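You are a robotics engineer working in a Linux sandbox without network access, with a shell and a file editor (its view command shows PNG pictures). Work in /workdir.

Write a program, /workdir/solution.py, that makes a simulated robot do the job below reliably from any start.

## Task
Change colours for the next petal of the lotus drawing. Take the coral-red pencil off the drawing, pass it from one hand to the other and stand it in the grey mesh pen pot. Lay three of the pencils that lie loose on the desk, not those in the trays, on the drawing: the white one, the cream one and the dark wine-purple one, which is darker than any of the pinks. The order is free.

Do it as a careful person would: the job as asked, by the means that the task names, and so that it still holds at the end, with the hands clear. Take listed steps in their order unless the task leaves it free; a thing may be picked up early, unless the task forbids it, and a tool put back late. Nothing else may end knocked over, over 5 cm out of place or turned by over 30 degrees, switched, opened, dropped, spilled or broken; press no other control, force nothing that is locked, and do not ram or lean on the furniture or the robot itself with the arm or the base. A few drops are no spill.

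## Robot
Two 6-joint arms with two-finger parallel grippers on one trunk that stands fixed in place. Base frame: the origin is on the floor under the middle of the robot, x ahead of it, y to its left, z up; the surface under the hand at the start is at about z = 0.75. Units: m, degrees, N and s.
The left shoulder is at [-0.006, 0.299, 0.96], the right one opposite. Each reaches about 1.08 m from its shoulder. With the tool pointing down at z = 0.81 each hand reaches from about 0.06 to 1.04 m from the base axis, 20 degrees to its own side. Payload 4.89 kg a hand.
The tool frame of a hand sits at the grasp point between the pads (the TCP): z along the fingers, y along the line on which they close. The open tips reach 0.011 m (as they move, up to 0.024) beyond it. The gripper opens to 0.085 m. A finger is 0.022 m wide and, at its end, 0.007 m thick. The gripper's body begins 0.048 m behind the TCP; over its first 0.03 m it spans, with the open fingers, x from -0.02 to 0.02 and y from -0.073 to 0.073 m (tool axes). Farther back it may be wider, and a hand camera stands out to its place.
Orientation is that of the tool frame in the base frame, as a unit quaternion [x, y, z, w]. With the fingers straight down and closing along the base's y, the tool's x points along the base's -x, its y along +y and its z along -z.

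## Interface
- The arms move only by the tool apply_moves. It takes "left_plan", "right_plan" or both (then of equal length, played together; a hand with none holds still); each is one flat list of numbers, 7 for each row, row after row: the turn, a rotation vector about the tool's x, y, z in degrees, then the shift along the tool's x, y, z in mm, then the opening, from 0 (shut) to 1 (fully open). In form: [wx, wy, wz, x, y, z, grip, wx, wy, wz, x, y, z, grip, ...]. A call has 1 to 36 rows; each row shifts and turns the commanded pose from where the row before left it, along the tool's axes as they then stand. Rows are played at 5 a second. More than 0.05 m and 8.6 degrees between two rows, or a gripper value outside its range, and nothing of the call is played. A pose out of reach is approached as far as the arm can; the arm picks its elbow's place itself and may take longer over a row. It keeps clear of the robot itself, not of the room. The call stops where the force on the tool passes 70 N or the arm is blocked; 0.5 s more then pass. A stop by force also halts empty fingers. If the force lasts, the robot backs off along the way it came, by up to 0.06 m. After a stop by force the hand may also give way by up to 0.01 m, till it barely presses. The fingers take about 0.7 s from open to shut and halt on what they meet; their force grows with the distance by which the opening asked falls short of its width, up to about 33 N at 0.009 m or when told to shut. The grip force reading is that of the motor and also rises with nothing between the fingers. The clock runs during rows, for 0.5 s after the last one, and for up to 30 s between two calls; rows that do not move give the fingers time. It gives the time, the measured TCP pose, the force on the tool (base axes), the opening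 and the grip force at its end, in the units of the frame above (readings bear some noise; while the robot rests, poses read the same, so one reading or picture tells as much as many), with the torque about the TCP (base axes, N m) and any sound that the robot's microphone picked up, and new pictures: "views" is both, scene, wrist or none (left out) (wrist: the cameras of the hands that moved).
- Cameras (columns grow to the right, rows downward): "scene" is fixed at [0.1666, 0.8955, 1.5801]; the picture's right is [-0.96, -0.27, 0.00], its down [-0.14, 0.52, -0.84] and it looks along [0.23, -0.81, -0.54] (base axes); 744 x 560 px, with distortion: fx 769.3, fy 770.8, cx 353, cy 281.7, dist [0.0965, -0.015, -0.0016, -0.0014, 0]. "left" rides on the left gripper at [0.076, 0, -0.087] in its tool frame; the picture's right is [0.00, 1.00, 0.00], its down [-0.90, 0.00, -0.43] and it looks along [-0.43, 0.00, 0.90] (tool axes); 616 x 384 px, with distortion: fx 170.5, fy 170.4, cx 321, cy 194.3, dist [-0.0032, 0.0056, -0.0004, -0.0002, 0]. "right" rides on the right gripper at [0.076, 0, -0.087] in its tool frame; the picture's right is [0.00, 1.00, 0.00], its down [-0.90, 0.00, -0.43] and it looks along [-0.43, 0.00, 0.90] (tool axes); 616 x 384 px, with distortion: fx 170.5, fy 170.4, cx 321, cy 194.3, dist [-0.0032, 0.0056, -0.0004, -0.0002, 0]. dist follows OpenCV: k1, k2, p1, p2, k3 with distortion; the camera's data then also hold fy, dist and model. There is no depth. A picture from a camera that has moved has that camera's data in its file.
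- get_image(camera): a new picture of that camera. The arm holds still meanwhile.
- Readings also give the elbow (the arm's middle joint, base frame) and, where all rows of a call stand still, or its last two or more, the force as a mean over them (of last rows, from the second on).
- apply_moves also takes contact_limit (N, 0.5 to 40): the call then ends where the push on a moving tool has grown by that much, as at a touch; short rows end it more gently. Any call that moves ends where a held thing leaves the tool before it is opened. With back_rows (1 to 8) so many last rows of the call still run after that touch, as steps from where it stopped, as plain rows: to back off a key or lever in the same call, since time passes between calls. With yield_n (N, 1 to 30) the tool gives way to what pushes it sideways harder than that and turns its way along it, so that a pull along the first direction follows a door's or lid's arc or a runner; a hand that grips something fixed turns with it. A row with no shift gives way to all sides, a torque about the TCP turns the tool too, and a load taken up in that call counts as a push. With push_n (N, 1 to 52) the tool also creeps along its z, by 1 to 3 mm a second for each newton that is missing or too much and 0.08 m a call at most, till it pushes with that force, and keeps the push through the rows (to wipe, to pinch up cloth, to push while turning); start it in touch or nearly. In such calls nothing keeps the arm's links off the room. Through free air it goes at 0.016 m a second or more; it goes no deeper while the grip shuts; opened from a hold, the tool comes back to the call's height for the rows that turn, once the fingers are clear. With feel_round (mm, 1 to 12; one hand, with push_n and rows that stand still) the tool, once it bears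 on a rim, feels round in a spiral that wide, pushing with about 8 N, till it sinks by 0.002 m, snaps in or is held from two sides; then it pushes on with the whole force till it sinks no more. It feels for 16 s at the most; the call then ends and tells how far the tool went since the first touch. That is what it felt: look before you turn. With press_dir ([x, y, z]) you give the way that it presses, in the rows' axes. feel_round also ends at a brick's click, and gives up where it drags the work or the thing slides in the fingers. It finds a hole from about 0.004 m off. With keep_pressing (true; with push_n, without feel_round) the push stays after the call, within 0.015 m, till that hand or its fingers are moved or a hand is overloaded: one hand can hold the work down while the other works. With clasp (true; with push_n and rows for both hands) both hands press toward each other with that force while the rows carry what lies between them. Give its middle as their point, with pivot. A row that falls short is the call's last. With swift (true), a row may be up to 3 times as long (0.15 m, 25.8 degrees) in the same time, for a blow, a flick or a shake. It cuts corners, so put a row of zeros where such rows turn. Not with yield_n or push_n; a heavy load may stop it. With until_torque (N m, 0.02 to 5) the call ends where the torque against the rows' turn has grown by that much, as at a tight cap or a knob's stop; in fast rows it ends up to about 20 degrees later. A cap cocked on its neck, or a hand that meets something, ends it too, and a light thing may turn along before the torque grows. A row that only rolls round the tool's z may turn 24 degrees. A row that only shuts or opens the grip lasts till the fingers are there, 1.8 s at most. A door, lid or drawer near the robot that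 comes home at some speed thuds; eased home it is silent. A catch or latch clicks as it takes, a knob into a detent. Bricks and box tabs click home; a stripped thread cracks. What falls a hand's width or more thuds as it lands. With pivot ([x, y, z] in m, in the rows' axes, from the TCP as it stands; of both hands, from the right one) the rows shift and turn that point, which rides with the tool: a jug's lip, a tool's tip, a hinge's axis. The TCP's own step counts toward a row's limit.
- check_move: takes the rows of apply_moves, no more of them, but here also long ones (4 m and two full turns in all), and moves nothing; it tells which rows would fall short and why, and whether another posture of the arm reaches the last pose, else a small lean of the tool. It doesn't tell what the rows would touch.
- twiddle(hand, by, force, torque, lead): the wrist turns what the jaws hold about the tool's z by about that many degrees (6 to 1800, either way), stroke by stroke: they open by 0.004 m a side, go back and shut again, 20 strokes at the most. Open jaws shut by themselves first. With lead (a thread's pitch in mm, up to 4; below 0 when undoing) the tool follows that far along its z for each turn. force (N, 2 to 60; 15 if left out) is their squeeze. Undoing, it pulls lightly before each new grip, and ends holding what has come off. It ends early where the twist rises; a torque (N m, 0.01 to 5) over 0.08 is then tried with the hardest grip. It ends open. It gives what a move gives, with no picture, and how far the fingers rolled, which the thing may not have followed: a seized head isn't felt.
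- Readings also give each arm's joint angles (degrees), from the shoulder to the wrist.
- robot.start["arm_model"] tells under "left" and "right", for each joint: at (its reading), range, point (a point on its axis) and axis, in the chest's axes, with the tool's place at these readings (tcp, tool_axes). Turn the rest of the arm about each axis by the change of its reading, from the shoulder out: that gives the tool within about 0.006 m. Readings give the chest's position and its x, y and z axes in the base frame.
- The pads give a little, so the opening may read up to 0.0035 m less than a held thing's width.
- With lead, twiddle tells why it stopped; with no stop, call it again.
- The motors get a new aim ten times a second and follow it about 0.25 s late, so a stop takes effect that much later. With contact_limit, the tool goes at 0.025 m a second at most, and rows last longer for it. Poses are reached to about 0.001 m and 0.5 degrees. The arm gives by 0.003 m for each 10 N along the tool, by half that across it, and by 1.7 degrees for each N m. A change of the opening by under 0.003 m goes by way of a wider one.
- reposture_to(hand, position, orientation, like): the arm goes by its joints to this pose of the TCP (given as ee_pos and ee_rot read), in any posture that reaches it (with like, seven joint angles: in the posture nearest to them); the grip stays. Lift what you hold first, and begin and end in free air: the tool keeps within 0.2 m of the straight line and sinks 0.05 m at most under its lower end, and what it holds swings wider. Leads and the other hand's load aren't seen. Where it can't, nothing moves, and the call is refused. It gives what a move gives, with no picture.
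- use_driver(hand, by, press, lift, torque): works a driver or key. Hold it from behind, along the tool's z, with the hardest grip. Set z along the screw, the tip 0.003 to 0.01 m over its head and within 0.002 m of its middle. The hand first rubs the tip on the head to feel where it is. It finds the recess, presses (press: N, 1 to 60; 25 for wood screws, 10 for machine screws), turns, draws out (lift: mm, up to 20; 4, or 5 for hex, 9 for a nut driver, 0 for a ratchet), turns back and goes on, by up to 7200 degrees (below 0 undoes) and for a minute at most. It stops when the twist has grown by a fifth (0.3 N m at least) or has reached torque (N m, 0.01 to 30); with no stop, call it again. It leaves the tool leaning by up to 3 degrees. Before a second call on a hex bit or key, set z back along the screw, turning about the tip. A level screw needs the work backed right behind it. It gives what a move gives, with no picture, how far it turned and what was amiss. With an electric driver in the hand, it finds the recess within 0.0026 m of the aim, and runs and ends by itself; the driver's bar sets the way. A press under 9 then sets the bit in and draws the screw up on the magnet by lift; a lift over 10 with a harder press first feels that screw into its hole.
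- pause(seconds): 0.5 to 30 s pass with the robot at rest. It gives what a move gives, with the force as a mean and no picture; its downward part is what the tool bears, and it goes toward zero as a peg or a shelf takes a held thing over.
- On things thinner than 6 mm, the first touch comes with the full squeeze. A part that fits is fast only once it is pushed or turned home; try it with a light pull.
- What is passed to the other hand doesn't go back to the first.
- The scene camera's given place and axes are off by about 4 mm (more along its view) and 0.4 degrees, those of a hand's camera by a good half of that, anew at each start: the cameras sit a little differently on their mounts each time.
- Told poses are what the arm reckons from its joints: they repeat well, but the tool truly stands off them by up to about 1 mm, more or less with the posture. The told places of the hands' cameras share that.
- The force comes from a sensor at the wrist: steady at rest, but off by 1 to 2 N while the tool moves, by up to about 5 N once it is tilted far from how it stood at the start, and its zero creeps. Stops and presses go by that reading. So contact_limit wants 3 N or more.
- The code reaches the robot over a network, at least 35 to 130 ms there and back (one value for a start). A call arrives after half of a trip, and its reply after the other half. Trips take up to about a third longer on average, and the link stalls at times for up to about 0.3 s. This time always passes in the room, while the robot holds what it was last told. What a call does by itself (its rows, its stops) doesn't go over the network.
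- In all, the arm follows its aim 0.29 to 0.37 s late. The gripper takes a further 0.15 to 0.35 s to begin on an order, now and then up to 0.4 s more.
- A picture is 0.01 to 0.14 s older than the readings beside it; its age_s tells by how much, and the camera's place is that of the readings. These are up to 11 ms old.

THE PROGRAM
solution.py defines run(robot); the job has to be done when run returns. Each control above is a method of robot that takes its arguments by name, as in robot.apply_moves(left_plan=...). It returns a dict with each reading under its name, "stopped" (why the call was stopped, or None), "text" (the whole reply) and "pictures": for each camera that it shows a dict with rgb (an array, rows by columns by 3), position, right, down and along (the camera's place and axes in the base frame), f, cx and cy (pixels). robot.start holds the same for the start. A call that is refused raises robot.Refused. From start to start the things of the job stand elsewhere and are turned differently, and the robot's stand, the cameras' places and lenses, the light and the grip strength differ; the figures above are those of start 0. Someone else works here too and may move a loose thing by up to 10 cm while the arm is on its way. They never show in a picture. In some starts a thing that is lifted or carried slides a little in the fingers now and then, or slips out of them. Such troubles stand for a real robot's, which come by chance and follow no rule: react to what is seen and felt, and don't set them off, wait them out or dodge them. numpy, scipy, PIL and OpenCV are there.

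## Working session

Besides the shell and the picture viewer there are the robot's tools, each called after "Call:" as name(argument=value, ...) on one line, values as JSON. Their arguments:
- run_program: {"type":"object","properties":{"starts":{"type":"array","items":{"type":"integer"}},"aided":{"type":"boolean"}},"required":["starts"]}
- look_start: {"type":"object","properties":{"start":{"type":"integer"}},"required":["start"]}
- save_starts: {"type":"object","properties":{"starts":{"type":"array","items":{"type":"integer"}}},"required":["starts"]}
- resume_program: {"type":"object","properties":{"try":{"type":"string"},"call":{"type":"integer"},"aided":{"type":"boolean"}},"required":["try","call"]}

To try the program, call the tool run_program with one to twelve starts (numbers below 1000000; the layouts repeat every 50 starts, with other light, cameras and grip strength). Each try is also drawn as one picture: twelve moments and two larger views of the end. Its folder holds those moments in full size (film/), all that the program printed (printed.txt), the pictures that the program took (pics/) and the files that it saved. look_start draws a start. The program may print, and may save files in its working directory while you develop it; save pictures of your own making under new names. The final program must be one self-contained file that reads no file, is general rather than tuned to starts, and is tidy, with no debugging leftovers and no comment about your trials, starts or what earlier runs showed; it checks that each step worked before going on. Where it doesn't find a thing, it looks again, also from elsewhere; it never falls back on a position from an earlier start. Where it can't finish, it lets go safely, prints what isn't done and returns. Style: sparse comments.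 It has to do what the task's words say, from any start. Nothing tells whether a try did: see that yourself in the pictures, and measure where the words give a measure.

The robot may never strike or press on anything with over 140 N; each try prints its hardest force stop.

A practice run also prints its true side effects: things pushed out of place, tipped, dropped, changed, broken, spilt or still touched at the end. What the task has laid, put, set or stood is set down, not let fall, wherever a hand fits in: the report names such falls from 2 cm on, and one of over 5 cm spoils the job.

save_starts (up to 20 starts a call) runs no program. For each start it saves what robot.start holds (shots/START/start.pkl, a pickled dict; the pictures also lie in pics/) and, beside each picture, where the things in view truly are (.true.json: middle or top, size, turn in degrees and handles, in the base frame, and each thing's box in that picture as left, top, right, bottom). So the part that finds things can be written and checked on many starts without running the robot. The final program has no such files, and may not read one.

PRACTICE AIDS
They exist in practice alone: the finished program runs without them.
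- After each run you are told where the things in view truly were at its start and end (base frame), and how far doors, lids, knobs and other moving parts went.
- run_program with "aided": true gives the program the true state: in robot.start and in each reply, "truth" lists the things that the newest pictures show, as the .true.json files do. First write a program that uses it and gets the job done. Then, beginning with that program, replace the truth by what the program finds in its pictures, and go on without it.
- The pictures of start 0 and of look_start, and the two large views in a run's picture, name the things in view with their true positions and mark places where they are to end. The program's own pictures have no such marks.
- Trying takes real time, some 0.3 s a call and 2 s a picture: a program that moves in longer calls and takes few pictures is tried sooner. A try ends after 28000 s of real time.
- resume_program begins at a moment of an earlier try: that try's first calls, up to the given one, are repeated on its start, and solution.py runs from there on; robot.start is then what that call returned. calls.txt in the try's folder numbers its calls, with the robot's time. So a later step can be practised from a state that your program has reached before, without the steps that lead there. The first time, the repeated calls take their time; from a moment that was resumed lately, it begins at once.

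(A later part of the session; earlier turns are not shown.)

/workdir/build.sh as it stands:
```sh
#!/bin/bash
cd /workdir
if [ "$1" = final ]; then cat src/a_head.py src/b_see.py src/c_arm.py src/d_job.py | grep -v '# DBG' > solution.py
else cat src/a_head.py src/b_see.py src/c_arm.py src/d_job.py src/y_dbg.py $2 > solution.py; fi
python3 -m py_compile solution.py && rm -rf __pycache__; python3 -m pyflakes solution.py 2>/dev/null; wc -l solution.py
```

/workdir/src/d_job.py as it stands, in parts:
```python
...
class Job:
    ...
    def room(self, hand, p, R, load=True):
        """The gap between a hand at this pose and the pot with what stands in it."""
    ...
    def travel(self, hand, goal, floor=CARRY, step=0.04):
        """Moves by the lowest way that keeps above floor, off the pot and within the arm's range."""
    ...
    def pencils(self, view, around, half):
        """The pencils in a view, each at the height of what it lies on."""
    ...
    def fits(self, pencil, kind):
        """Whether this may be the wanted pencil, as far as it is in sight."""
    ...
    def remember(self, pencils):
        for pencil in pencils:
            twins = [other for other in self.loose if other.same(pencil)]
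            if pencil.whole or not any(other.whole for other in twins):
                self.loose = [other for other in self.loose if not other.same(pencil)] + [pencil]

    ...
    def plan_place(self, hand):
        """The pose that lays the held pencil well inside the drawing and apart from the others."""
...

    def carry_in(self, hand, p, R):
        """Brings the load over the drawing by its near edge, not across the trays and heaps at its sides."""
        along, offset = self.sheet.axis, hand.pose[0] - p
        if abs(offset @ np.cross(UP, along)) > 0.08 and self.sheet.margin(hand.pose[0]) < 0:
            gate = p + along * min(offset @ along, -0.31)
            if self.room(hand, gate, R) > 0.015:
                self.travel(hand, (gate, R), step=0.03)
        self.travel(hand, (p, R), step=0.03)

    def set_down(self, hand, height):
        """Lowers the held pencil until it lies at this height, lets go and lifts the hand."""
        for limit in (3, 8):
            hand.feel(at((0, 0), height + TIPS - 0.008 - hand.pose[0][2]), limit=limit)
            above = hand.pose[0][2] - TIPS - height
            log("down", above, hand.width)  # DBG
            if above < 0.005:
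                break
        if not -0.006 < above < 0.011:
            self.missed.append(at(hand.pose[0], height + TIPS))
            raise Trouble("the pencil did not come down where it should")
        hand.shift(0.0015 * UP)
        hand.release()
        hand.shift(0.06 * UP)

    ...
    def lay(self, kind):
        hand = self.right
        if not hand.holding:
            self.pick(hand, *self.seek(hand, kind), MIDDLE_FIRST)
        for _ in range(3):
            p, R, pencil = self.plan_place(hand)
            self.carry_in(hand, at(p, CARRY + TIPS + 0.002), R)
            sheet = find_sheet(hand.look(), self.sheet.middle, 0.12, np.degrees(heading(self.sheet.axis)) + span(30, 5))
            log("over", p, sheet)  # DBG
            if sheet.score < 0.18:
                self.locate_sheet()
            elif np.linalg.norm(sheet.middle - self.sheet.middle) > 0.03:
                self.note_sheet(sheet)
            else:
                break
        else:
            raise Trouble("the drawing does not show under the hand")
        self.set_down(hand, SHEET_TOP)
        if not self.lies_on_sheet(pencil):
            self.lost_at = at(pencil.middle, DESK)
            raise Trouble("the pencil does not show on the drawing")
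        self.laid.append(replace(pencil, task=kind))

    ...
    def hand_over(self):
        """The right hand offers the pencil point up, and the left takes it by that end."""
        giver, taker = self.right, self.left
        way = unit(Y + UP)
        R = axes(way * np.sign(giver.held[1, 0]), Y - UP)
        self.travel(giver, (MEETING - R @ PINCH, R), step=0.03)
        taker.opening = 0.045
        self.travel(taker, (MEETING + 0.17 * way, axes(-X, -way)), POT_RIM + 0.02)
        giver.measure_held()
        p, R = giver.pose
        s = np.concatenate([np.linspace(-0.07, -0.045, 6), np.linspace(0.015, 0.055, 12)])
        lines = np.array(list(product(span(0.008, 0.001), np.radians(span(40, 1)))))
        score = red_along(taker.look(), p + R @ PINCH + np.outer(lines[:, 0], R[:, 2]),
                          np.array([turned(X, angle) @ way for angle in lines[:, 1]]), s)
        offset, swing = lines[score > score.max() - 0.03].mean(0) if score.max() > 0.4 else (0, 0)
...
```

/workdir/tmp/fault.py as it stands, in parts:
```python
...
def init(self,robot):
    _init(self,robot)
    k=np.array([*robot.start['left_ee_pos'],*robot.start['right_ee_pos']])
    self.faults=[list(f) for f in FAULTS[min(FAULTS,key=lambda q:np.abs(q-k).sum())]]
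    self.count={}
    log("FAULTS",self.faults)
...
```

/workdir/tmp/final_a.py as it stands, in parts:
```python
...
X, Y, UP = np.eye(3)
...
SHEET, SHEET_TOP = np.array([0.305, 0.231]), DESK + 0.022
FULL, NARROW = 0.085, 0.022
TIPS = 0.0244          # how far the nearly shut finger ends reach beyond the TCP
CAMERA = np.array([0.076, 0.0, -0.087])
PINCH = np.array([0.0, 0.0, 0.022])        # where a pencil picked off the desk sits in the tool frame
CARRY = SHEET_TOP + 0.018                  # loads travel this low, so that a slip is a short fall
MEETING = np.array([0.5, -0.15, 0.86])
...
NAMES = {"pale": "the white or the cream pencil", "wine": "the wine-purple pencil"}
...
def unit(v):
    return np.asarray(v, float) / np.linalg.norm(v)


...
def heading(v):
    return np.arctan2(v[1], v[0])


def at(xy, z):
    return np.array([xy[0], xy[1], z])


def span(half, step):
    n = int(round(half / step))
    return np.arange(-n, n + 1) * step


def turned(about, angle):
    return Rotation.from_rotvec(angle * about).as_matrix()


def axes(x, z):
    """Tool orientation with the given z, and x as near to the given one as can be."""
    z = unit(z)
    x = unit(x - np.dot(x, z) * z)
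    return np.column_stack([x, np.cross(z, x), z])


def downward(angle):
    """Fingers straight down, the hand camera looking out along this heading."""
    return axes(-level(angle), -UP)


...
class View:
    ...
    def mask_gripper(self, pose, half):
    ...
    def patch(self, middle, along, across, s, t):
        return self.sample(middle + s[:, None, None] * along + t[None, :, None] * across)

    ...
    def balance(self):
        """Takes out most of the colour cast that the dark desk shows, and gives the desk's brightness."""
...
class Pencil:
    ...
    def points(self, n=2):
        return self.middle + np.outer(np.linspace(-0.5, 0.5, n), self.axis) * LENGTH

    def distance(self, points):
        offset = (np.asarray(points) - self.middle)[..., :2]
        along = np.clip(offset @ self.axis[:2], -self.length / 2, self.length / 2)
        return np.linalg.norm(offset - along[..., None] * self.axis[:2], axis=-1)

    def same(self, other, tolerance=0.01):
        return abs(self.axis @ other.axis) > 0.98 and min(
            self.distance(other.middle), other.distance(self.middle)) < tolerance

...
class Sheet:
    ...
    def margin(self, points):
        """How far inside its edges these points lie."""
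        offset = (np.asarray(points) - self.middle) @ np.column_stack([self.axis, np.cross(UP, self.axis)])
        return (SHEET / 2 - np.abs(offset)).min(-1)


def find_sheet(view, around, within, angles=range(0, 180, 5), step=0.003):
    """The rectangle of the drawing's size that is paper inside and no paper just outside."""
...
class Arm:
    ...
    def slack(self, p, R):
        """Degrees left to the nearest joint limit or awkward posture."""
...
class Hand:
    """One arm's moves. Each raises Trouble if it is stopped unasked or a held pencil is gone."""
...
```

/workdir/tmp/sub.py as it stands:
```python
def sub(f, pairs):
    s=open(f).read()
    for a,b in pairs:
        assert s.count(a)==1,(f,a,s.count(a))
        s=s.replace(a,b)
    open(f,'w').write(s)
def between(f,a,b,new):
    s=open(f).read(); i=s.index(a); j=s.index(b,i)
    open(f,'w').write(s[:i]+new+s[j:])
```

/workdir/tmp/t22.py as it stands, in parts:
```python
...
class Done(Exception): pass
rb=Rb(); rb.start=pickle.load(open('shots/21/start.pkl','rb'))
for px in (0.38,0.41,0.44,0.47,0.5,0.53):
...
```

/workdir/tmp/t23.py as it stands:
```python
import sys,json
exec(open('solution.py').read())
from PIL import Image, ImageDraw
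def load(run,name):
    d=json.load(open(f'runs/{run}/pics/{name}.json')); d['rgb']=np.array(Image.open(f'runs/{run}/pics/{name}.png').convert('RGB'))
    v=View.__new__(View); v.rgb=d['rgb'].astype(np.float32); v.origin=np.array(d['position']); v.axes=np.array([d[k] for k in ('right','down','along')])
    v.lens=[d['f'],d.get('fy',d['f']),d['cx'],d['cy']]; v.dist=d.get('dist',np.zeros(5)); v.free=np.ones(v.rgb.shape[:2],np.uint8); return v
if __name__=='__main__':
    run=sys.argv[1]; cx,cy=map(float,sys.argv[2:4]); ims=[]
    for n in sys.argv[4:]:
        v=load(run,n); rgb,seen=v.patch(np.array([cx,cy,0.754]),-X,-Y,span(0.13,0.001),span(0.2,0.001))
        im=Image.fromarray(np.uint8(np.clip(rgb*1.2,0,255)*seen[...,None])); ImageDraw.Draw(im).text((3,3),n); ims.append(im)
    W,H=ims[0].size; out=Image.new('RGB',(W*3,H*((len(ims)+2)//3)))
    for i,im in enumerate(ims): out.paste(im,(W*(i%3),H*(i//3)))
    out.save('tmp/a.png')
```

```bash
cd /workdir; cp -r src tmp/src_017; cat > tmp/t24.py <<'E'
import sys,glob,pickle
sys.argv=sys.argv[:1]+sys.argv[1:]
src=open('tmp/t23.py').read().split("if __name__")[0]; exec(src)
class Rb: pass
rb=Rb(); rb.start=pickle.load(open('shots/21/start.pkl','rb'))
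def mapped(run):
    job=Job(rb); names=sorted(f.split('/')[-1][:-4] for f in glob.glob(f'runs/{run}/pics/*_right.png'))[1:5]
    vs=[]
    for n in names:
        v=load(run,n); R=np.column_stack([-(0.9*v.axes[1]+0.43*v.axes[2]),v.axes[0],0.9*v.axes[2]-0.43*v.axes[1]])
        v.mask_gripper((v.origin-R@CAMERA,R),FULL/2); v.desk=v.balance(); vs.append(v)
    job.sheet=find_sheet(vs[0],np.array([0.88,-0.12,SHEET_TOP]),0.25)
    job.remember(job.pencils(vs[0],job.sheet.middle,(0.25,0.3)))
    for v,x in zip(vs[1:],(0.72,0.57,0.42)): job.remember(job.pencils(v,(x,-0.13),(0.18,0.46)))
    return job,vs
if __name__=='__main__':
    ims=[]
    for run in sys.argv[1:]:
        job,vs=mapped(run); pickle.dump((job.sheet.__dict__,[p.__dict__ for p in job.loose]),open(f'tmp/map_{run}.pkl','wb'))
        c=np.array([0.68,-0.15,0.754]); S=0.002
        rgb,seen=vs[2].patch(c,-X,-Y,span(0.36,S),span(0.42,S))
        im=Image.fromarray(np.uint8(np.clip(rgb*1.2,0,255)*seen[...,None])); d=ImageDraw.Draw(im); d.text((3,3),run)
        px=lambda p:(im.size[0]/2-(p[1]-c[1])/S,im.size[1]/2-(p[0]-c[0])/S)
        for p in job.loose: d.line([px(p.middle+s*p.axis*p.length/2) for s in (-1,1)],fill=(0,255,255))
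        if hasattr(job,'lane'):
            for s in ((0.45,-0.35),(0.45,0.1)):
                a,b=job.lane(np.array([*s,0.8]),job.sheet.middle); d.line([px(s),px(a),px(b)],fill=(255,255,0))
        ims.append(im)
    W,H=ims[0].size; out=Image.new('RGB',(W*3,H*((len(ims)+2)//3)))
    for i,im in enumerate(ims): out.paste(im,(W*(i%3),H*(i//3)))
    out.save('tmp/a.png')
E
python3 tmp/t24.py 017_start45 017_start36 017_start37 017_start40 017_start46 013_start524
```

```text
(no output)
```

View /workdir/tmp/a.png

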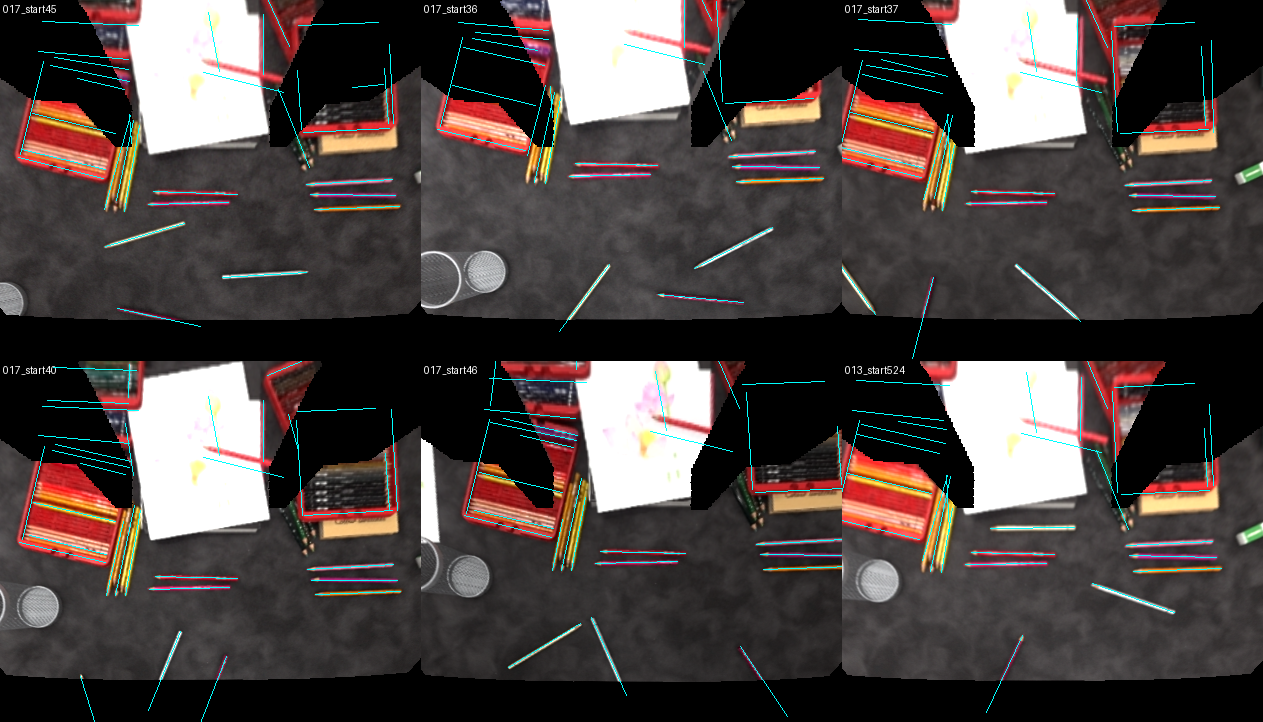

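```bash
cd /workdir; PYTHONPATH=tmp python3 - <<'E'
from sub import *
s=open('src/d_job.py').read()
a=s.index("    def carry_in("); b=s.index("    def set_down(")
s=s[:a]+'''    def carry(self, hand, goal):
        """Takes a load to or from the drawing by the way that has the fewest other pencils under it."""
        def risk(way):
            lines = np.array([p + np.linspace(*hand.held, 9) @ R.T for p, R in hand.arm.path([hand.pose, *way], 0.03)])
            gaps = np.ones(len(lines))
            for other in self.loose:
                if not other.raised and other.kind not in NAMES:
                    gaps = np.minimum(gaps, other.distance(lines).min(1))
            return np.sum(0.08 + np.clip(1 - gaps / 0.05, 0, 1))

        along, ways = self.sheet.axis, [[goal]]
        for side, angle, flip in product(span(0.08, 0.04), np.radians(span(30, 15)), (1, -1)):
            edge = self.sheet.middle - SHEET[0] / 2 * along + side * np.cross(UP, along)
            ahead = turned(UP, angle) @ along
            R = downward(heading(flip * ahead))
            lane = [(at(edge + s * ahead - R @ hand.held.mean(0), CARRY + TIPS + 0.002), R) for s in (-0.2, 0.06)]
            if all(hand.arm.slack(*pose) > 5 and self.room(hand, *pose) > 0.015 for pose in lane):
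                ways.append(sorted(lane, key=lambda pose: np.linalg.norm(pose[0] - hand.pose[0])) + [goal])
        for pose in min(ways, key=risk):
            self.travel(hand, pose, step=0.03)

'''+s[b:]
open('src/d_job.py','w').write(s)
sub('src/d_job.py',[
("            self.carry_in(hand, at(p, CARRY + TIPS + 0.002), R)\n","            self.carry(hand, (at(p, CARRY + TIPS + 0.002), R))\n"),
("        self.travel(giver, (MEETING - R @ PINCH, R), step=0.03)\n","        self.carry(giver, (MEETING - R @ PINCH, R))\n"),
])
E
./build.sh dev
cat > tmp/t25.py <<'E'
import sys,time
exec(open('tmp/t24.py').read().split("if __name__=='__main__':\n    ims")[0])
def log(*a): pass
ims=[]
for run in sys.argv[1:]:
    job,vs=mapped(run); h=job.right; h.opening=0; job.state=dict(job.state)
    c=np.array([0.68,-0.15,0.754]); S=0.002
    rgb,seen=vs[2].patch(c,-X,-Y,span(0.36,S),span(0.42,S))
    im=Image.fromarray(np.uint8(np.clip(rgb*1.2,0,255)*seen[...,None])); d=ImageDraw.Draw(im); d.text((3,3),run)
    px=lambda p:(im.size[0]/2-(p[1]-c[1])/S,im.size[1]/2-(p[0]-c[0])/S)
    def setp(p,R): job.state['right_ee_pos']=p; job.state['right_ee_rot']=Rotation.from_matrix(R).as_quat()
    def go(*poses,step=0.04):
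        path=h.arm.path([h.pose,*poses],step); job.rows+=len(path)-1
        for p,R in path: d.line([px(p+R@e) for e in h.held],fill=col)
        setp(*poses[-1])
    h.go=go; out=run
    tg=[p for p in job.loose if p.whole and (job.fits(p,'red') and p.raised or job.fits(p,'pale'))]
    for p,col in zip(sorted(tg,key=lambda p:not p.raised),((255,90,90),(90,255,255),(255,255,90))):
        R=downward(heading(p.axis*np.sign(p.axis[1] if p.raised else p.axis[0]))); setp(at(p.middle,CARRY+TIPS+0.002),R); h.held=PINCH+np.outer((p.points()-p.middle)@R[:,0],X)
        job.loose=[o for o in job.loose if not o.same(p,0.02)]; job.rows=0; t=time.time()
        if p.raised:
            R=axes(unit(Y+UP)*np.sign(h.held[1,0]),Y-UP); job.carry(h,(MEETING-R@PINCH,R))
        else:
            q,R,pen=job.plan_place(h); job.carry(h,(at(q,CARRY+TIPS+0.002),R)); job.laid.append(pen)
        out+=' rows %d (%.1fs)'%(job.rows,time.time()-t)
    print(out); ims.append(im)
W,H=ims[0].size; out=Image.new('RGB',(W*3,H*((len(ims)+2)//3)))
for i,im in enumerate(ims): out.paste(im,(W*(i%3),H*(i//3)))
out.save('tmp/a.png')
E
python3 tmp/t25.py 017_start45 017_start36 017_start37 017_start40 017_start46 013_start524
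```

```text
1136 solution.py
017_start45 rows 23 (0.4s) rows 26 (0.6s) rows 12 (0.6s)
017_start36 rows 23 (0.4s) rows 23 (0.5s) rows 22 (0.5s)
017_start37 rows 27 (0.4s) rows 17 (0.6s) rows 18 (0.5s)
017_start40 rows 12 (0.3s) rows 23 (0.6s) rows 27 (0.6s)
017_start46 rows 23 (0.4s) rows 23 (0.6s) rows 44 (0.6s)
013_start524 rows 23 (0.4s) rows 13 (0.6s) rows 18 (0.6s)
```

View /workdir/tmp/a.png

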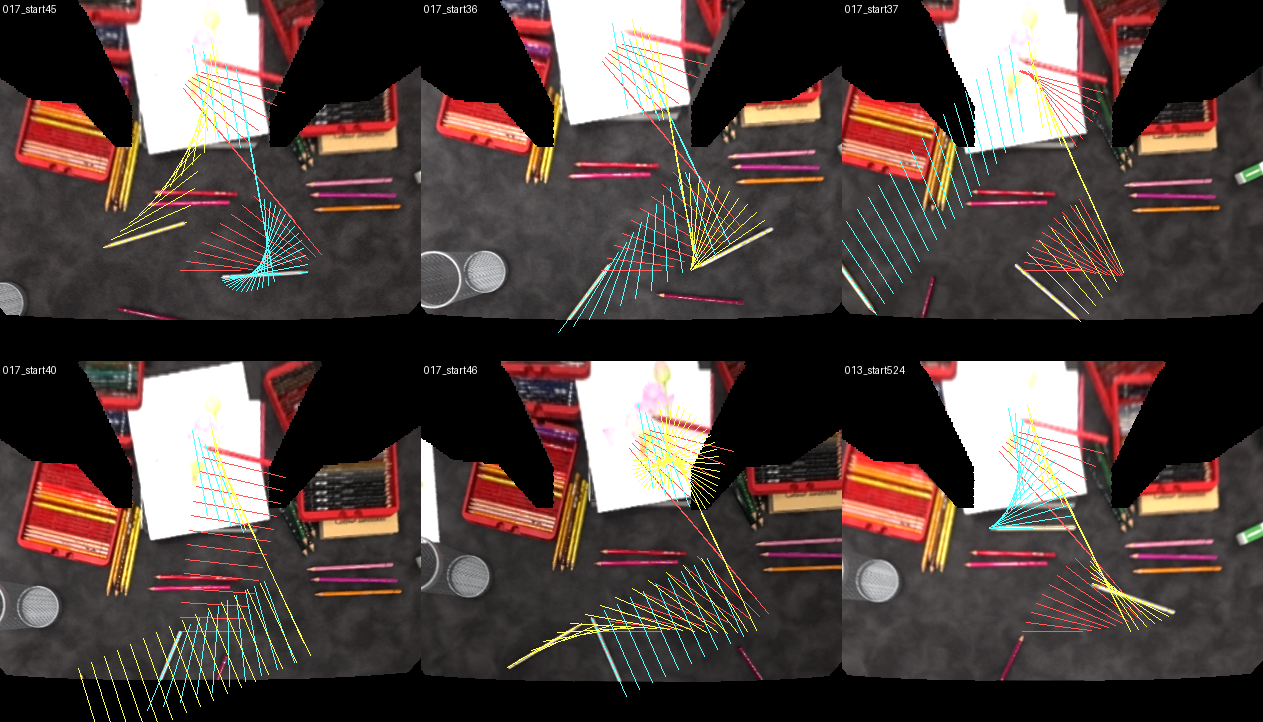

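```bash
cd /workdir; PYTHONPATH=tmp python3 - <<'E'
from sub import *
sub('src/d_job.py',[
("np.sum(0.08 + np.clip(1 - gaps / 0.05, 0, 1))","np.sum(0.06 + np.clip(1 - gaps / 0.05, 0, 1) ** 2)"),
("""        for side, angle, flip in product(span(0.08, 0.04), np.radians(span(30, 15)), (1, -1)):
""","""        over_sheet = max(hand.pose, goal, key=lambda pose: self.sheet.margin(pose[0]))[1]
        for side, angle, back in product(span(0.08, 0.04), np.radians(span(30, 15)), (0.2, 0.27)):
"""),
("            R = downward(heading(flip * ahead))\n","            R = axes(np.copysign(1, ahead @ over_sheet[:, 0]) * ahead, -UP)\n"),
("for s in (-0.2, 0.06)]","for s in (-back, 0.06)]"),
])
E
./build.sh dev; python3 tmp/t25.py 017_start45 017_start36 017_start37 017_start40 017_start46 013_start416
```

```text
1137 solution.py
017_start45 rows 26 (0.4s) rows 26 (0.6s) rows 26 (0.5s)
017_start36 rows 26 (0.4s) rows 23 (0.5s) rows 25 (0.5s)
017_start37 rows 26 (0.4s) rows 32 (0.6s) rows 18 (0.5s)
017_start40 rows 26 (0.4s) rows 25 (0.5s) rows 29 (0.5s)
017_start46 rows 26 (0.4s) rows 25 (0.5s) rows 28 (0.5s)
013_start416 rows 26 (0.4s) rows 26 (0.6s) rows 30 (0.6s)
```

View /workdir/tmp/a.png

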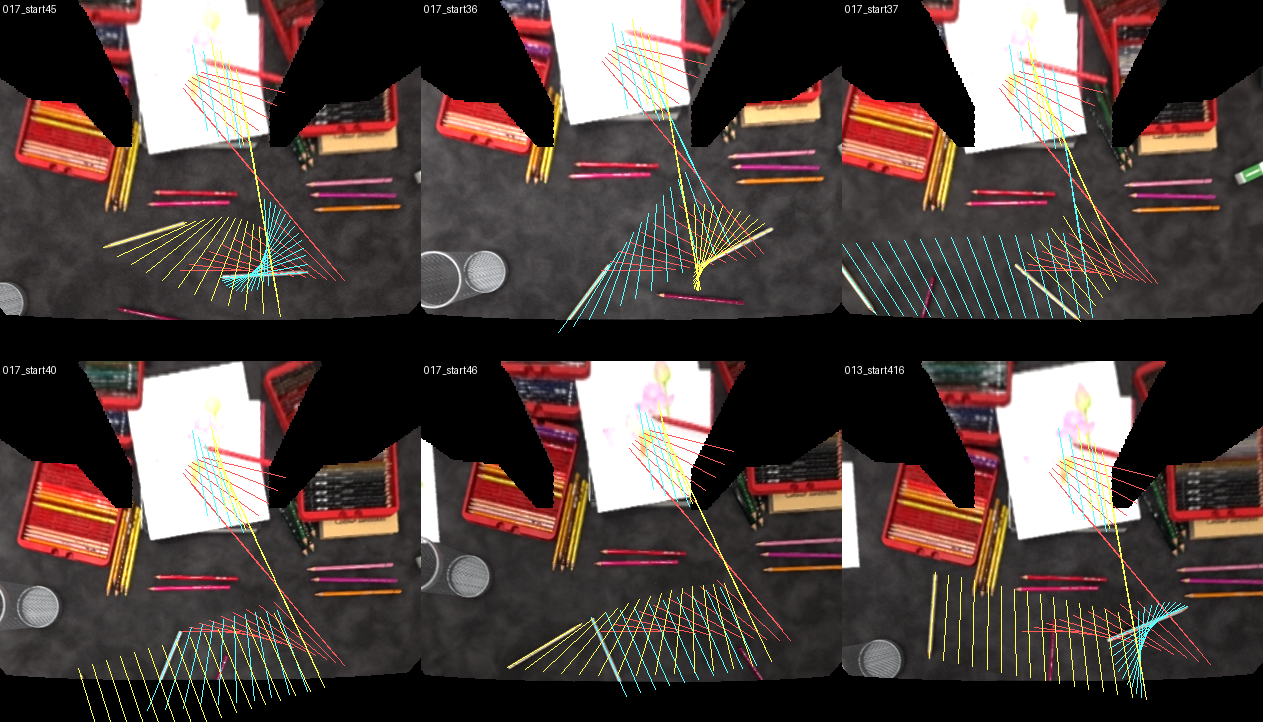

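```bash
cd /workdir; cat > tmp/fault3.py <<'E'


# injected drops
_carry, _play = Job.carry, Hand.play
def carry(self, hand, goal):
    if not hasattr(self, "rng"):
        self.rng, self.dropped = np.random.default_rng(int(1e4 * np.abs(self.robot.start["right_ee_pos"]).sum())), set()
    key = (self.passed, len(self.laid))
    self.countdown = None if key in self.dropped else int(self.rng.integers(0, 24))
    self.dropped.add(key)
    try:
        _carry(self, hand, goal)
    finally:
        self.countdown = None
def play(self, rows, **o):
    job = self.job
    k = getattr(job, "countdown", None)
    if k is None or not self.holding:
        return _play(self, rows, **o)
    if k >= len(rows):
        job.countdown -= len(rows)
        return _play(self, rows, **o)
    job.countdown = None
    cut = [list(r) for r in rows[:k]] + [[*r[:6], 0.2] for r in (rows[k:k + 3] + [[0] * 7] * 5)[:5]]
    job.state = job.robot.apply_moves(**{self.side + "_plan": [float(v) for r in cut[:36] for v in r]})
    log("INJECT", job.state["clock"], self.pose[0] - [*job.sheet.middle[:2], 0], round(np.degrees(heading(-self.pose[1][:, 0]))))
    return _play(self, [[0] * 7] * 4)
Job.carry, Hand.play = carry, play
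E
./build.sh dev tmp/fault3.py
```

```text
1165 solution.py
```

Call:
run_program(starts=[45,36,37,40,46,16])

```text
start 45: the program ran to its end; ended at 452 s after 281 calls; force stops 0; side effects: none; picture: runs/018_start45/film.png
truly, at the start (base frame, m): neon coral pencil middle [0.879, -0.215, 0.776], turned -104.0 degrees; pen pot middle [0.439, 0.259, 0.799], turned 62.0 degrees; white pencil middle [0.493, -0.261, 0.754], turned 93.0 degrees; lotus drawing middle [0.896, -0.122, 0.772], its own corners [[0.726, -0.034, 0.772], [0.766, -0.262, 0.772], [1.066, -0.21, 0.772], [1.026, 0.018, 0.772]], 100% lying open; cream pencil middle [0.573, -0.019, 0.754], turned -74.0 degrees; mulberry pencil middle [0.408, -0.051, 0.754], turned 78.0 degrees; fuchsia pencil middle [0.636, -0.106, 0.754], turned -89.0 degrees; carmine pencil middle [0.657, -0.12, 0.754], turned -92.0 degrees; pumpkin pencil middle [0.717, 0.14, 0.757], turned -104.0 degrees; blush pencil middle [0.725, 0.139, 0.757], turned -104.0 degrees; peach pencil middle [0.733, 0.136, 0.757], turned -104.0 degrees; salmon pencil middle [0.741, 0.134, 0.757], turned -104.0 degrees; tangerine pencil middle [0.626, -0.446, 0.754], turned -88.0 degrees; amber pencil middle [0.706, 0.04, 0.754], turned -12.0 degrees; magenta pencil middle [0.652, -0.438, 0.754], turned -91.0 degrees; burnt umber pencil middle [0.702, 0.024, 0.754], turned -12.0 degrees
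truly, at the end (base frame, m): neon coral pencil middle [0.439, 0.274, 0.826], turned -88.0 degrees; pen pot middle [0.439, 0.258, 0.799], turned 62.0 degrees; white pencil middle [0.862, -0.129, 0.776], turned 10.0 degrees; lotus drawing middle [0.896, -0.122, 0.772], its own corners [[0.727, -0.034, 0.772], [0.765, -0.262, 0.772], [1.066, -0.21, 0.772], [1.027, 0.018, 0.772]], 100% lying open; cream pencil middle [0.873, -0.085, 0.776], turned -170.0 degrees; mulberry pencil middle [0.874, -0.168, 0.776], turned 10.0 degrees; tangerine pencil middle [0.626, -0.446, 0.754], turned -88.0 degrees; magenta pencil middle [0.652, -0.438, 0.754], turned -91.0 degrees; binder clip's jaw middle [0.701, 0.591, 0.766], turned to -0.0 degrees (shut 0.0, open 40.0); eraser middle [0.7, -0.6, 0.756], turned -65.0 degrees; binder clip middle [0.697, 0.588, 0.757], turned -60.0 degrees; rose pink pencil middle [0.678, -0.43, 0.754], turned -87.0 degrees
truly, parts that move: binder clip's jaw turns from 0 (shut) to 40 (open) degrees: -0 at the start, -0 to -0 on the way, -0 at the end; sketchbook cover turns from 0 (shut) to 185 (open) degrees: -0 at the start, -0 to -0 on the way, -0 at the end; swatch book cover turns from 0 (shut) to 185 (open) degrees: -0 at the start, -0 to -0 on the way, -0 at the end; binder clip's jaw turns from 0 (shut) to 40 (open) degrees: -0 at the start, -0 to -0 on the way, -0 at the end; binder clip's jaw turns from 0 (shut) to 40 (open) degrees: -0 at the start, -0 to -0 on the way, -0 at the end
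Trying again: the pencil slipped out of the right hand.
Trying again: the pencil slipped out of the right hand.
Giving up: no pale pencil is to be found.
Trying again: the pencil slipped out of the right hand.

start 36: the program ran to its end; ended at 303 s after 189 calls; force stops 0; side effects: none; picture: runs/018_start36/film.png
truly, at the start (base frame, m): neon coral pencil middle [0.929, -0.215, 0.776], turned -104.0 degrees; pen pot middle [0.495, 0.138, 0.799], turned 2.0 degrees; white pencil middle [0.54, -0.354, 0.754], turned -63.0 degrees; lotus drawing middle [0.946, -0.122, 0.772], its own corners [[0.776, -0.034, 0.772], [0.816, -0.262, 0.772], [1.116, -0.21, 0.772], [1.076, 0.018, 0.772]], 100% lying open; cream pencil middle [0.44, -0.057, 0.754], turned -37.0 degrees; mulberry pencil middle [0.44, -0.287, 0.754], turned -96.0 degrees
truly, at the end (base frame, m): neon coral pencil middle [0.494, 0.152, 0.826], turned -88.0 degrees; pen pot middle [0.495, 0.136, 0.799], turned 2.0 degrees; white pencil middle [0.903, -0.126, 0.776], turned 11.0 degrees; lotus drawing middle [0.946, -0.123, 0.772], its own corners [[0.776, -0.036, 0.772], [0.817, -0.264, 0.772], [1.117, -0.21, 0.772], [1.076, 0.018, 0.772]], 100% lying open; cream pencil middle [0.908, -0.145, 0.776], turned 18.0 degrees; mulberry pencil middle [0.888, -0.093, 0.776], turned -170.0 degrees; tangerine pencil middle [0.676, -0.446, 0.754], turned -88.0 degrees
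truly, parts that move: sketchbook cover turns from 0 (shut) to 185 (open) degrees: -0 at the start, -0 to -0 on the way, -0 at the end; swatch book cover turns from 0 (shut) to 185 (open) degrees: -0 at the start, -0 to -0 on the way, -0 at the end
Trying again: the pencil slipped out of the right hand.
Trying again: the pencil slipped out of the right hand.
Trying again: the pencil slipped out of the right hand.
Trying again: the pencil slipped out of the right hand.

start 37: the program ran to its end; ended at 270 s after 171 calls; force stops 0; side effects: none; picture: runs/018_start37/film.png
truly, at the start (base frame, m): neon coral pencil middle [0.879, -0.165, 0.776], turned -104.0 degrees; pen pot middle [0.556, 0.497, 0.799], turned 117.0 degrees; white pencil middle [0.457, -0.142, 0.754], turned 49.0 degrees; lotus drawing middle [0.896, -0.072, 0.772], its own corners [[0.726, 0.016, 0.772], [0.766, -0.212, 0.772], [1.066, -0.159, 0.772], [1.026, 0.068, 0.772]], 100% lying open; cream pencil middle [0.482, 0.255, 0.754], turned 37.0 degrees; mulberry pencil middle [0.404, 0.109, 0.754], turned -14.0 degrees; fuchsia pencil middle [0.636, -0.056, 0.754], turned -89.0 degrees; carmine pencil middle [0.657, -0.07, 0.754], turned -92.0 degrees
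truly, at the end (base frame, m): neon coral pencil middle [0.557, 0.513, 0.826], turned -88.0 degrees; pen pot middle [0.556, 0.496, 0.799], turned 117.0 degrees; white pencil middle [0.866, -0.077, 0.776], turned 9.0 degrees; lotus drawing middle [0.896, -0.073, 0.772], its own corners [[0.725, 0.015, 0.772], [0.765, -0.213, 0.772], [1.066, -0.16, 0.772], [1.026, 0.068, 0.772]], 100% lying open; cream pencil middle [0.86, -0.038, 0.776], turned 9.0 degrees; mulberry pencil middle [0.861, -0.118, 0.776], turned 9.0 degrees; tangerine pencil middle [0.626, -0.396, 0.754], turned -88.0 degrees; blending stump middle [0.639, -0.71, 0.755], turned -82.0 degrees; eraser middle [0.7, -0.55, 0.756], turned -65.0 degrees; magenta pencil middle [0.652, -0.388, 0.754], turned -91.0 degrees; binder clip's jaw middle [0.701, 0.641, 0.766], turned to -0.0 degrees (shut 0.0, open 40.0)
truly, parts that move: binder clip's jaw turns from 0 (shut) to 40 (open) degrees: -0 at the start, -0 to -0 on the way, -0 at the end; binder clip's jaw turns from 0 (shut) to 40 (open) degrees: -0 at the start, -0 to -0 on the way, -0 at the end; binder clip's jaw turns from 0 (shut) to 40 (open) degrees: -0 at the start, -0 to -0 on the way, -0 at the end; sketchbook cover turns from 0 (shut) to 185 (open) degrees: -0 at the start, -0 to -0 on the way, -0 at the end; swatch book cover turns from 0 (shut) to 185 (open) degrees: -0 at the start, -0 to -0 on the way, -0 at the end
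Trying again: the pencil slipped out of the right hand.
Trying again: the pencil slipped out of the right hand.
Trying again: the pencil slipped out of the right hand.
Trying again: the pencil slipped out of the right hand.

start 40: the program ran to its end; ended at 418 s after 239 calls; force stops 0; side effects: none; picture: runs/018_start40/film.png
truly, at the start (base frame, m): neon coral pencil middle [0.829, -0.215, 0.776], turned -104.0 degrees; pen pot middle [0.549, 0.193, 0.799], turned -168.0 degrees; white pencil middle [0.42, -0.057, 0.754], turned -23.0 degrees; lotus drawing middle [0.846, -0.122, 0.772], its own corners [[0.676, -0.034, 0.772], [0.716, -0.262, 0.772], [1.016, -0.21, 0.772], [0.976, 0.018, 0.772]], 100% lying open; cream pencil middle [0.332, 0.087, 0.754], turned -163.0 degrees; mulberry pencil middle [0.37, -0.151, 0.754], turned -21.0 degrees; rose pink pencil middle [0.628, -0.43, 0.754], turned -87.0 degrees; magenta pencil middle [0.602, -0.438, 0.754], turned -91.0 degrees; jet black pencil middle [0.739, -0.416, 0.768], turned 93.0 degrees; spruce pencil middle [0.726, -0.304, 0.754], turned 28.0 degrees; tangerine pencil middle [0.576, -0.446, 0.754], turned -88.0 degrees; peat pencil middle [0.747, -0.415, 0.768], turned 93.0 degrees; olive green pencil middle [0.742, -0.328, 0.754], turned 21.0 degrees; iron grey pencil middle [0.755, -0.416, 0.768], turned 93.0 degrees; soot pencil middle [0.763, -0.414, 0.768], turned 93.0 degrees; leaf green pencil middle [0.753, -0.313, 0.754], turned 21.0 degrees
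truly, at the end (base frame, m): neon coral pencil middle [0.55, 0.208, 0.826], turned -88.0 degrees; pen pot middle [0.549, 0.192, 0.799], turned -168.0 degrees; white pencil middle [0.655, -0.177, 0.767], turned 34.0 degrees; lotus drawing middle [0.846, -0.122, 0.772], its own corners [[0.676, -0.034, 0.772], [0.716, -0.262, 0.772], [1.016, -0.209, 0.772], [0.976, 0.018, 0.772]], 100% lying open; cream pencil middle [0.817, -0.128, 0.776], turned -170.0 degrees; mulberry pencil middle [0.808, -0.09, 0.776], turned 10.0 degrees; tangerine pencil middle [0.576, -0.446, 0.754], turned -88.0 degrees; magenta pencil middle [0.602, -0.438, 0.754], turned -91.0 degrees; binder clip's jaw middle [0.651, 0.591, 0.766], turned to -0.0 degrees (shut 0.0, open 40.0); eraser middle [0.65, -0.6, 0.756], turned -65.0 degrees; binder clip middle [0.647, 0.588, 0.757], turned -60.0 degrees; rose pink pencil middle [0.628, -0.43, 0.754], turned -87.0 degrees; blending stump middle [0.589, -0.76, 0.755], turned -82.0 degrees; binder clip's jaw middle [0.69, 0.641, 0.766], turned to -0.0 degrees (shut 0.0, open 40.0); binder clip middle [0.691, 0.636, 0.757], turned 10.0 degrees
truly, parts that move: binder clip's jaw turns from 0 (shut) to 40 (open) degrees: -0 at the start, -0 to -0 on the way, -0 at the end; binder clip's jaw turns from 0 (shut) to 40 (open) degrees: -0 at the start, -0 to -0 on the way, -0 at the end; sketchbook cover turns from 0 (shut) to 185 (open) degrees: -0 at the start, -0 to -0 on the way, -0 at the end; binder clip's jaw turns from 0 (shut) to 40 (open) degrees: -0 at the start, -0 to -0 on the way, -0 at the end; swatch book cover turns from 0 (shut) to 185 (open) degrees: -0 at the start, -0 to -0 on the way, -0 at the end
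Trying again: the pencil slipped out of the right hand.
Trying again: the pencil slipped out of the right hand.
Giving up: no pale pencil is to be found.
Trying again: the pencil slipped out of the right hand.
Giving up: no pale pencil is to be found.
Not done: the white or the cream pencil is not on the drawing.

start 46: the program ran to its end; ended at 270 s after 171 calls; force stops 0; side effects: none; picture: runs/018_start46/film.png
truly, at the start (base frame, m): neon coral pencil middle [0.879, -0.265, 0.776], turned -104.0 degrees; pen pot middle [0.609, 0.172, 0.799], turned 98.0 degrees; white pencil middle [0.448, -0.104, 0.754], turned 24.0 degrees; lotus drawing middle [0.896, -0.172, 0.772], its own corners [[0.726, -0.084, 0.772], [0.766, -0.312, 0.772], [1.066, -0.26, 0.772], [1.026, -0.032, 0.772]], 100% lying open; cream pencil middle [0.471, 0.024, 0.754], turned 121.0 degrees; mulberry pencil middle [0.397, -0.411, 0.754], turned 34.0 degrees; tangerine pencil middle [0.626, -0.496, 0.754], turned -88.0 degrees; magenta pencil middle [0.652, -0.488, 0.754], turned -91.0 degrees; rose pink pencil middle [0.678, -0.48, 0.754], turned -87.0 degrees; pumpkin pencil middle [0.717, 0.09, 0.757], turned -104.0 degrees
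truly, at the end (base frame, m): neon coral pencil middle [0.608, 0.186, 0.826], turned -85.0 degrees; pen pot middle [0.609, 0.17, 0.799], turned 98.0 degrees; white pencil middle [0.867, -0.18, 0.776], turned 10.0 degrees; lotus drawing middle [0.896, -0.172, 0.772], its own corners [[0.726, -0.085, 0.772], [0.766, -0.312, 0.772], [1.067, -0.259, 0.772], [1.027, -0.032, 0.772]], 100% lying open; cream pencil middle [0.862, -0.14, 0.776], turned 10.0 degrees; mulberry pencil middle [0.875, -0.228, 0.776], turned 10.0 degrees; tangerine pencil middle [0.626, -0.496, 0.754], turned -88.0 degrees; magenta pencil middle [0.652, -0.488, 0.754], turned -91.0 degrees; binder clip's jaw middle [0.701, 0.541, 0.766], turned to -0.0 degrees (shut 0.0, open 40.0); rose pink pencil middle [0.678, -0.48, 0.754], turned -87.0 degrees; binder clip middle [0.697, 0.538, 0.757], turned -60.0 degrees
truly, parts that move: binder clip's jaw turns from 0 (shut) to 40 (open) degrees: -0 at the start, -0 to -0 on the way, -0 at the end; sketchbook cover turns from 0 (shut) to 185 (open) degrees: -0 at the start, -0 to -0 on the way, -0 at the end; swatch book cover turns from 0 (shut) to 185 (open) degrees: -0 at the start, -0 to -0 on the way, -0 at the end
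Trying again: the pencil slipped out of the right hand.
Trying again: the pencil slipped out of the right hand.
Trying again: the pencil slipped out of the right hand.
Trying again: the pencil slipped out of the right hand.

start 16: the program ran to its end; ended at 299 s after 190 calls; force stops 0; side effects: none; picture: runs/018_start16/film.png
truly, at the start (base frame, m): neon coral pencil middle [0.829, -0.265, 0.776], turned -104.0 degrees; pen pot middle [0.444, 0.187, 0.799], turned -60.0 degrees; white pencil middle [0.517, -0.337, 0.754], turned 113.0 degrees; lotus drawing middle [0.846, -0.172, 0.772], its own corners [[0.676, -0.084, 0.772], [0.716, -0.312, 0.772], [1.016, -0.26, 0.772], [0.976, -0.032, 0.772]], 100% lying open; cream pencil middle [0.53, 0.088, 0.754], turned -4.0 degrees; mulberry pencil middle [0.44, -0.147, 0.754], turned -4.0 degrees; rose pink pencil middle [0.628, -0.48, 0.754], turned -87.0 degrees; magenta pencil middle [0.602, -0.488, 0.754], turned -91.0 degrees; jet black pencil middle [0.739, -0.466, 0.768], turned 93.0 degrees; peat pencil middle [0.747, -0.465, 0.768], turned 93.0 degrees; tangerine pencil middle [0.576, -0.496, 0.754], turned -88.0 degrees; iron grey pencil middle [0.755, -0.466, 0.768], turned 93.0 degrees; soot pencil middle [0.763, -0.464, 0.768], turned 93.0 degrees; onyx pencil middle [0.771, -0.463, 0.768], turned 93.0 degrees; swatch book cover middle [0.743, -0.494, 0.76], turned to -0.0 degrees (shut 0.0, open 185.0); charcoal pencil middle [0.779, -0.464, 0.768], turned 93.0 degrees
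truly, at the end (base frame, m): neon coral pencil middle [0.444, 0.202, 0.826], turned -89.0 degrees; pen pot middle [0.444, 0.186, 0.799], turned -60.0 degrees; white pencil middle [0.83, -0.178, 0.776], turned -170.0 degrees; lotus drawing middle [0.847, -0.173, 0.772], its own corners [[0.677, -0.086, 0.772], [0.717, -0.313, 0.772], [1.017, -0.26, 0.772], [0.977, -0.032, 0.772]], 100% lying open; cream pencil middle [0.827, -0.22, 0.776], turned 11.0 degrees; mulberry pencil middle [0.809, -0.14, 0.776], turned 10.0 degrees; tangerine pencil middle [0.576, -0.496, 0.754], turned -88.0 degrees; magenta pencil middle [0.602, -0.488, 0.754], turned -91.0 degrees; binder clip's jaw middle [0.651, 0.541, 0.766], turned to -0.0 degrees (shut 0.0, open 40.0); rose pink pencil middle [0.628, -0.48, 0.754], turned -87.0 degrees; binder clip middle [0.647, 0.538, 0.757], turned -60.0 degrees; eraser middle [0.65, -0.65, 0.756], turned -65.0 degrees; binder clip's jaw middle [0.69, 0.591, 0.766], turned to -0.0 degrees (shut 0.0, open 40.0); binder clip middle [0.691, 0.586, 0.757], turned 10.0 degrees
truly, parts that move: swatch book cover turns from 0 (shut) to 185 (open) degrees: -0 at the start, -0 to -0 on the way, -0 at the end; binder clip's jaw turns from 0 (shut) to 40 (open) degrees: -0 at the start, -0 to -0 on the way, -0 at the end; binder clip's jaw turns from 0 (shut) to 40 (open) degrees: -0 at the start, -0 to -0 on the way, -0 at the end; binder clip's jaw turns from 0 (shut) to 40 (open) degrees: -0 at the start, -0 to -0 on the way, -0 at the end; sketchbook cover turns from 0 (shut) to 185 (open) degrees: -0 at the start, -0 to -0 on the way, -0 at the end
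Trying again: the pencil slipped out of the right hand.
Trying again: the pencil slipped out of the right hand.
Trying again: the pencil slipped out of the right hand.
Trying again: the pencil slipped out of the right hand.
```

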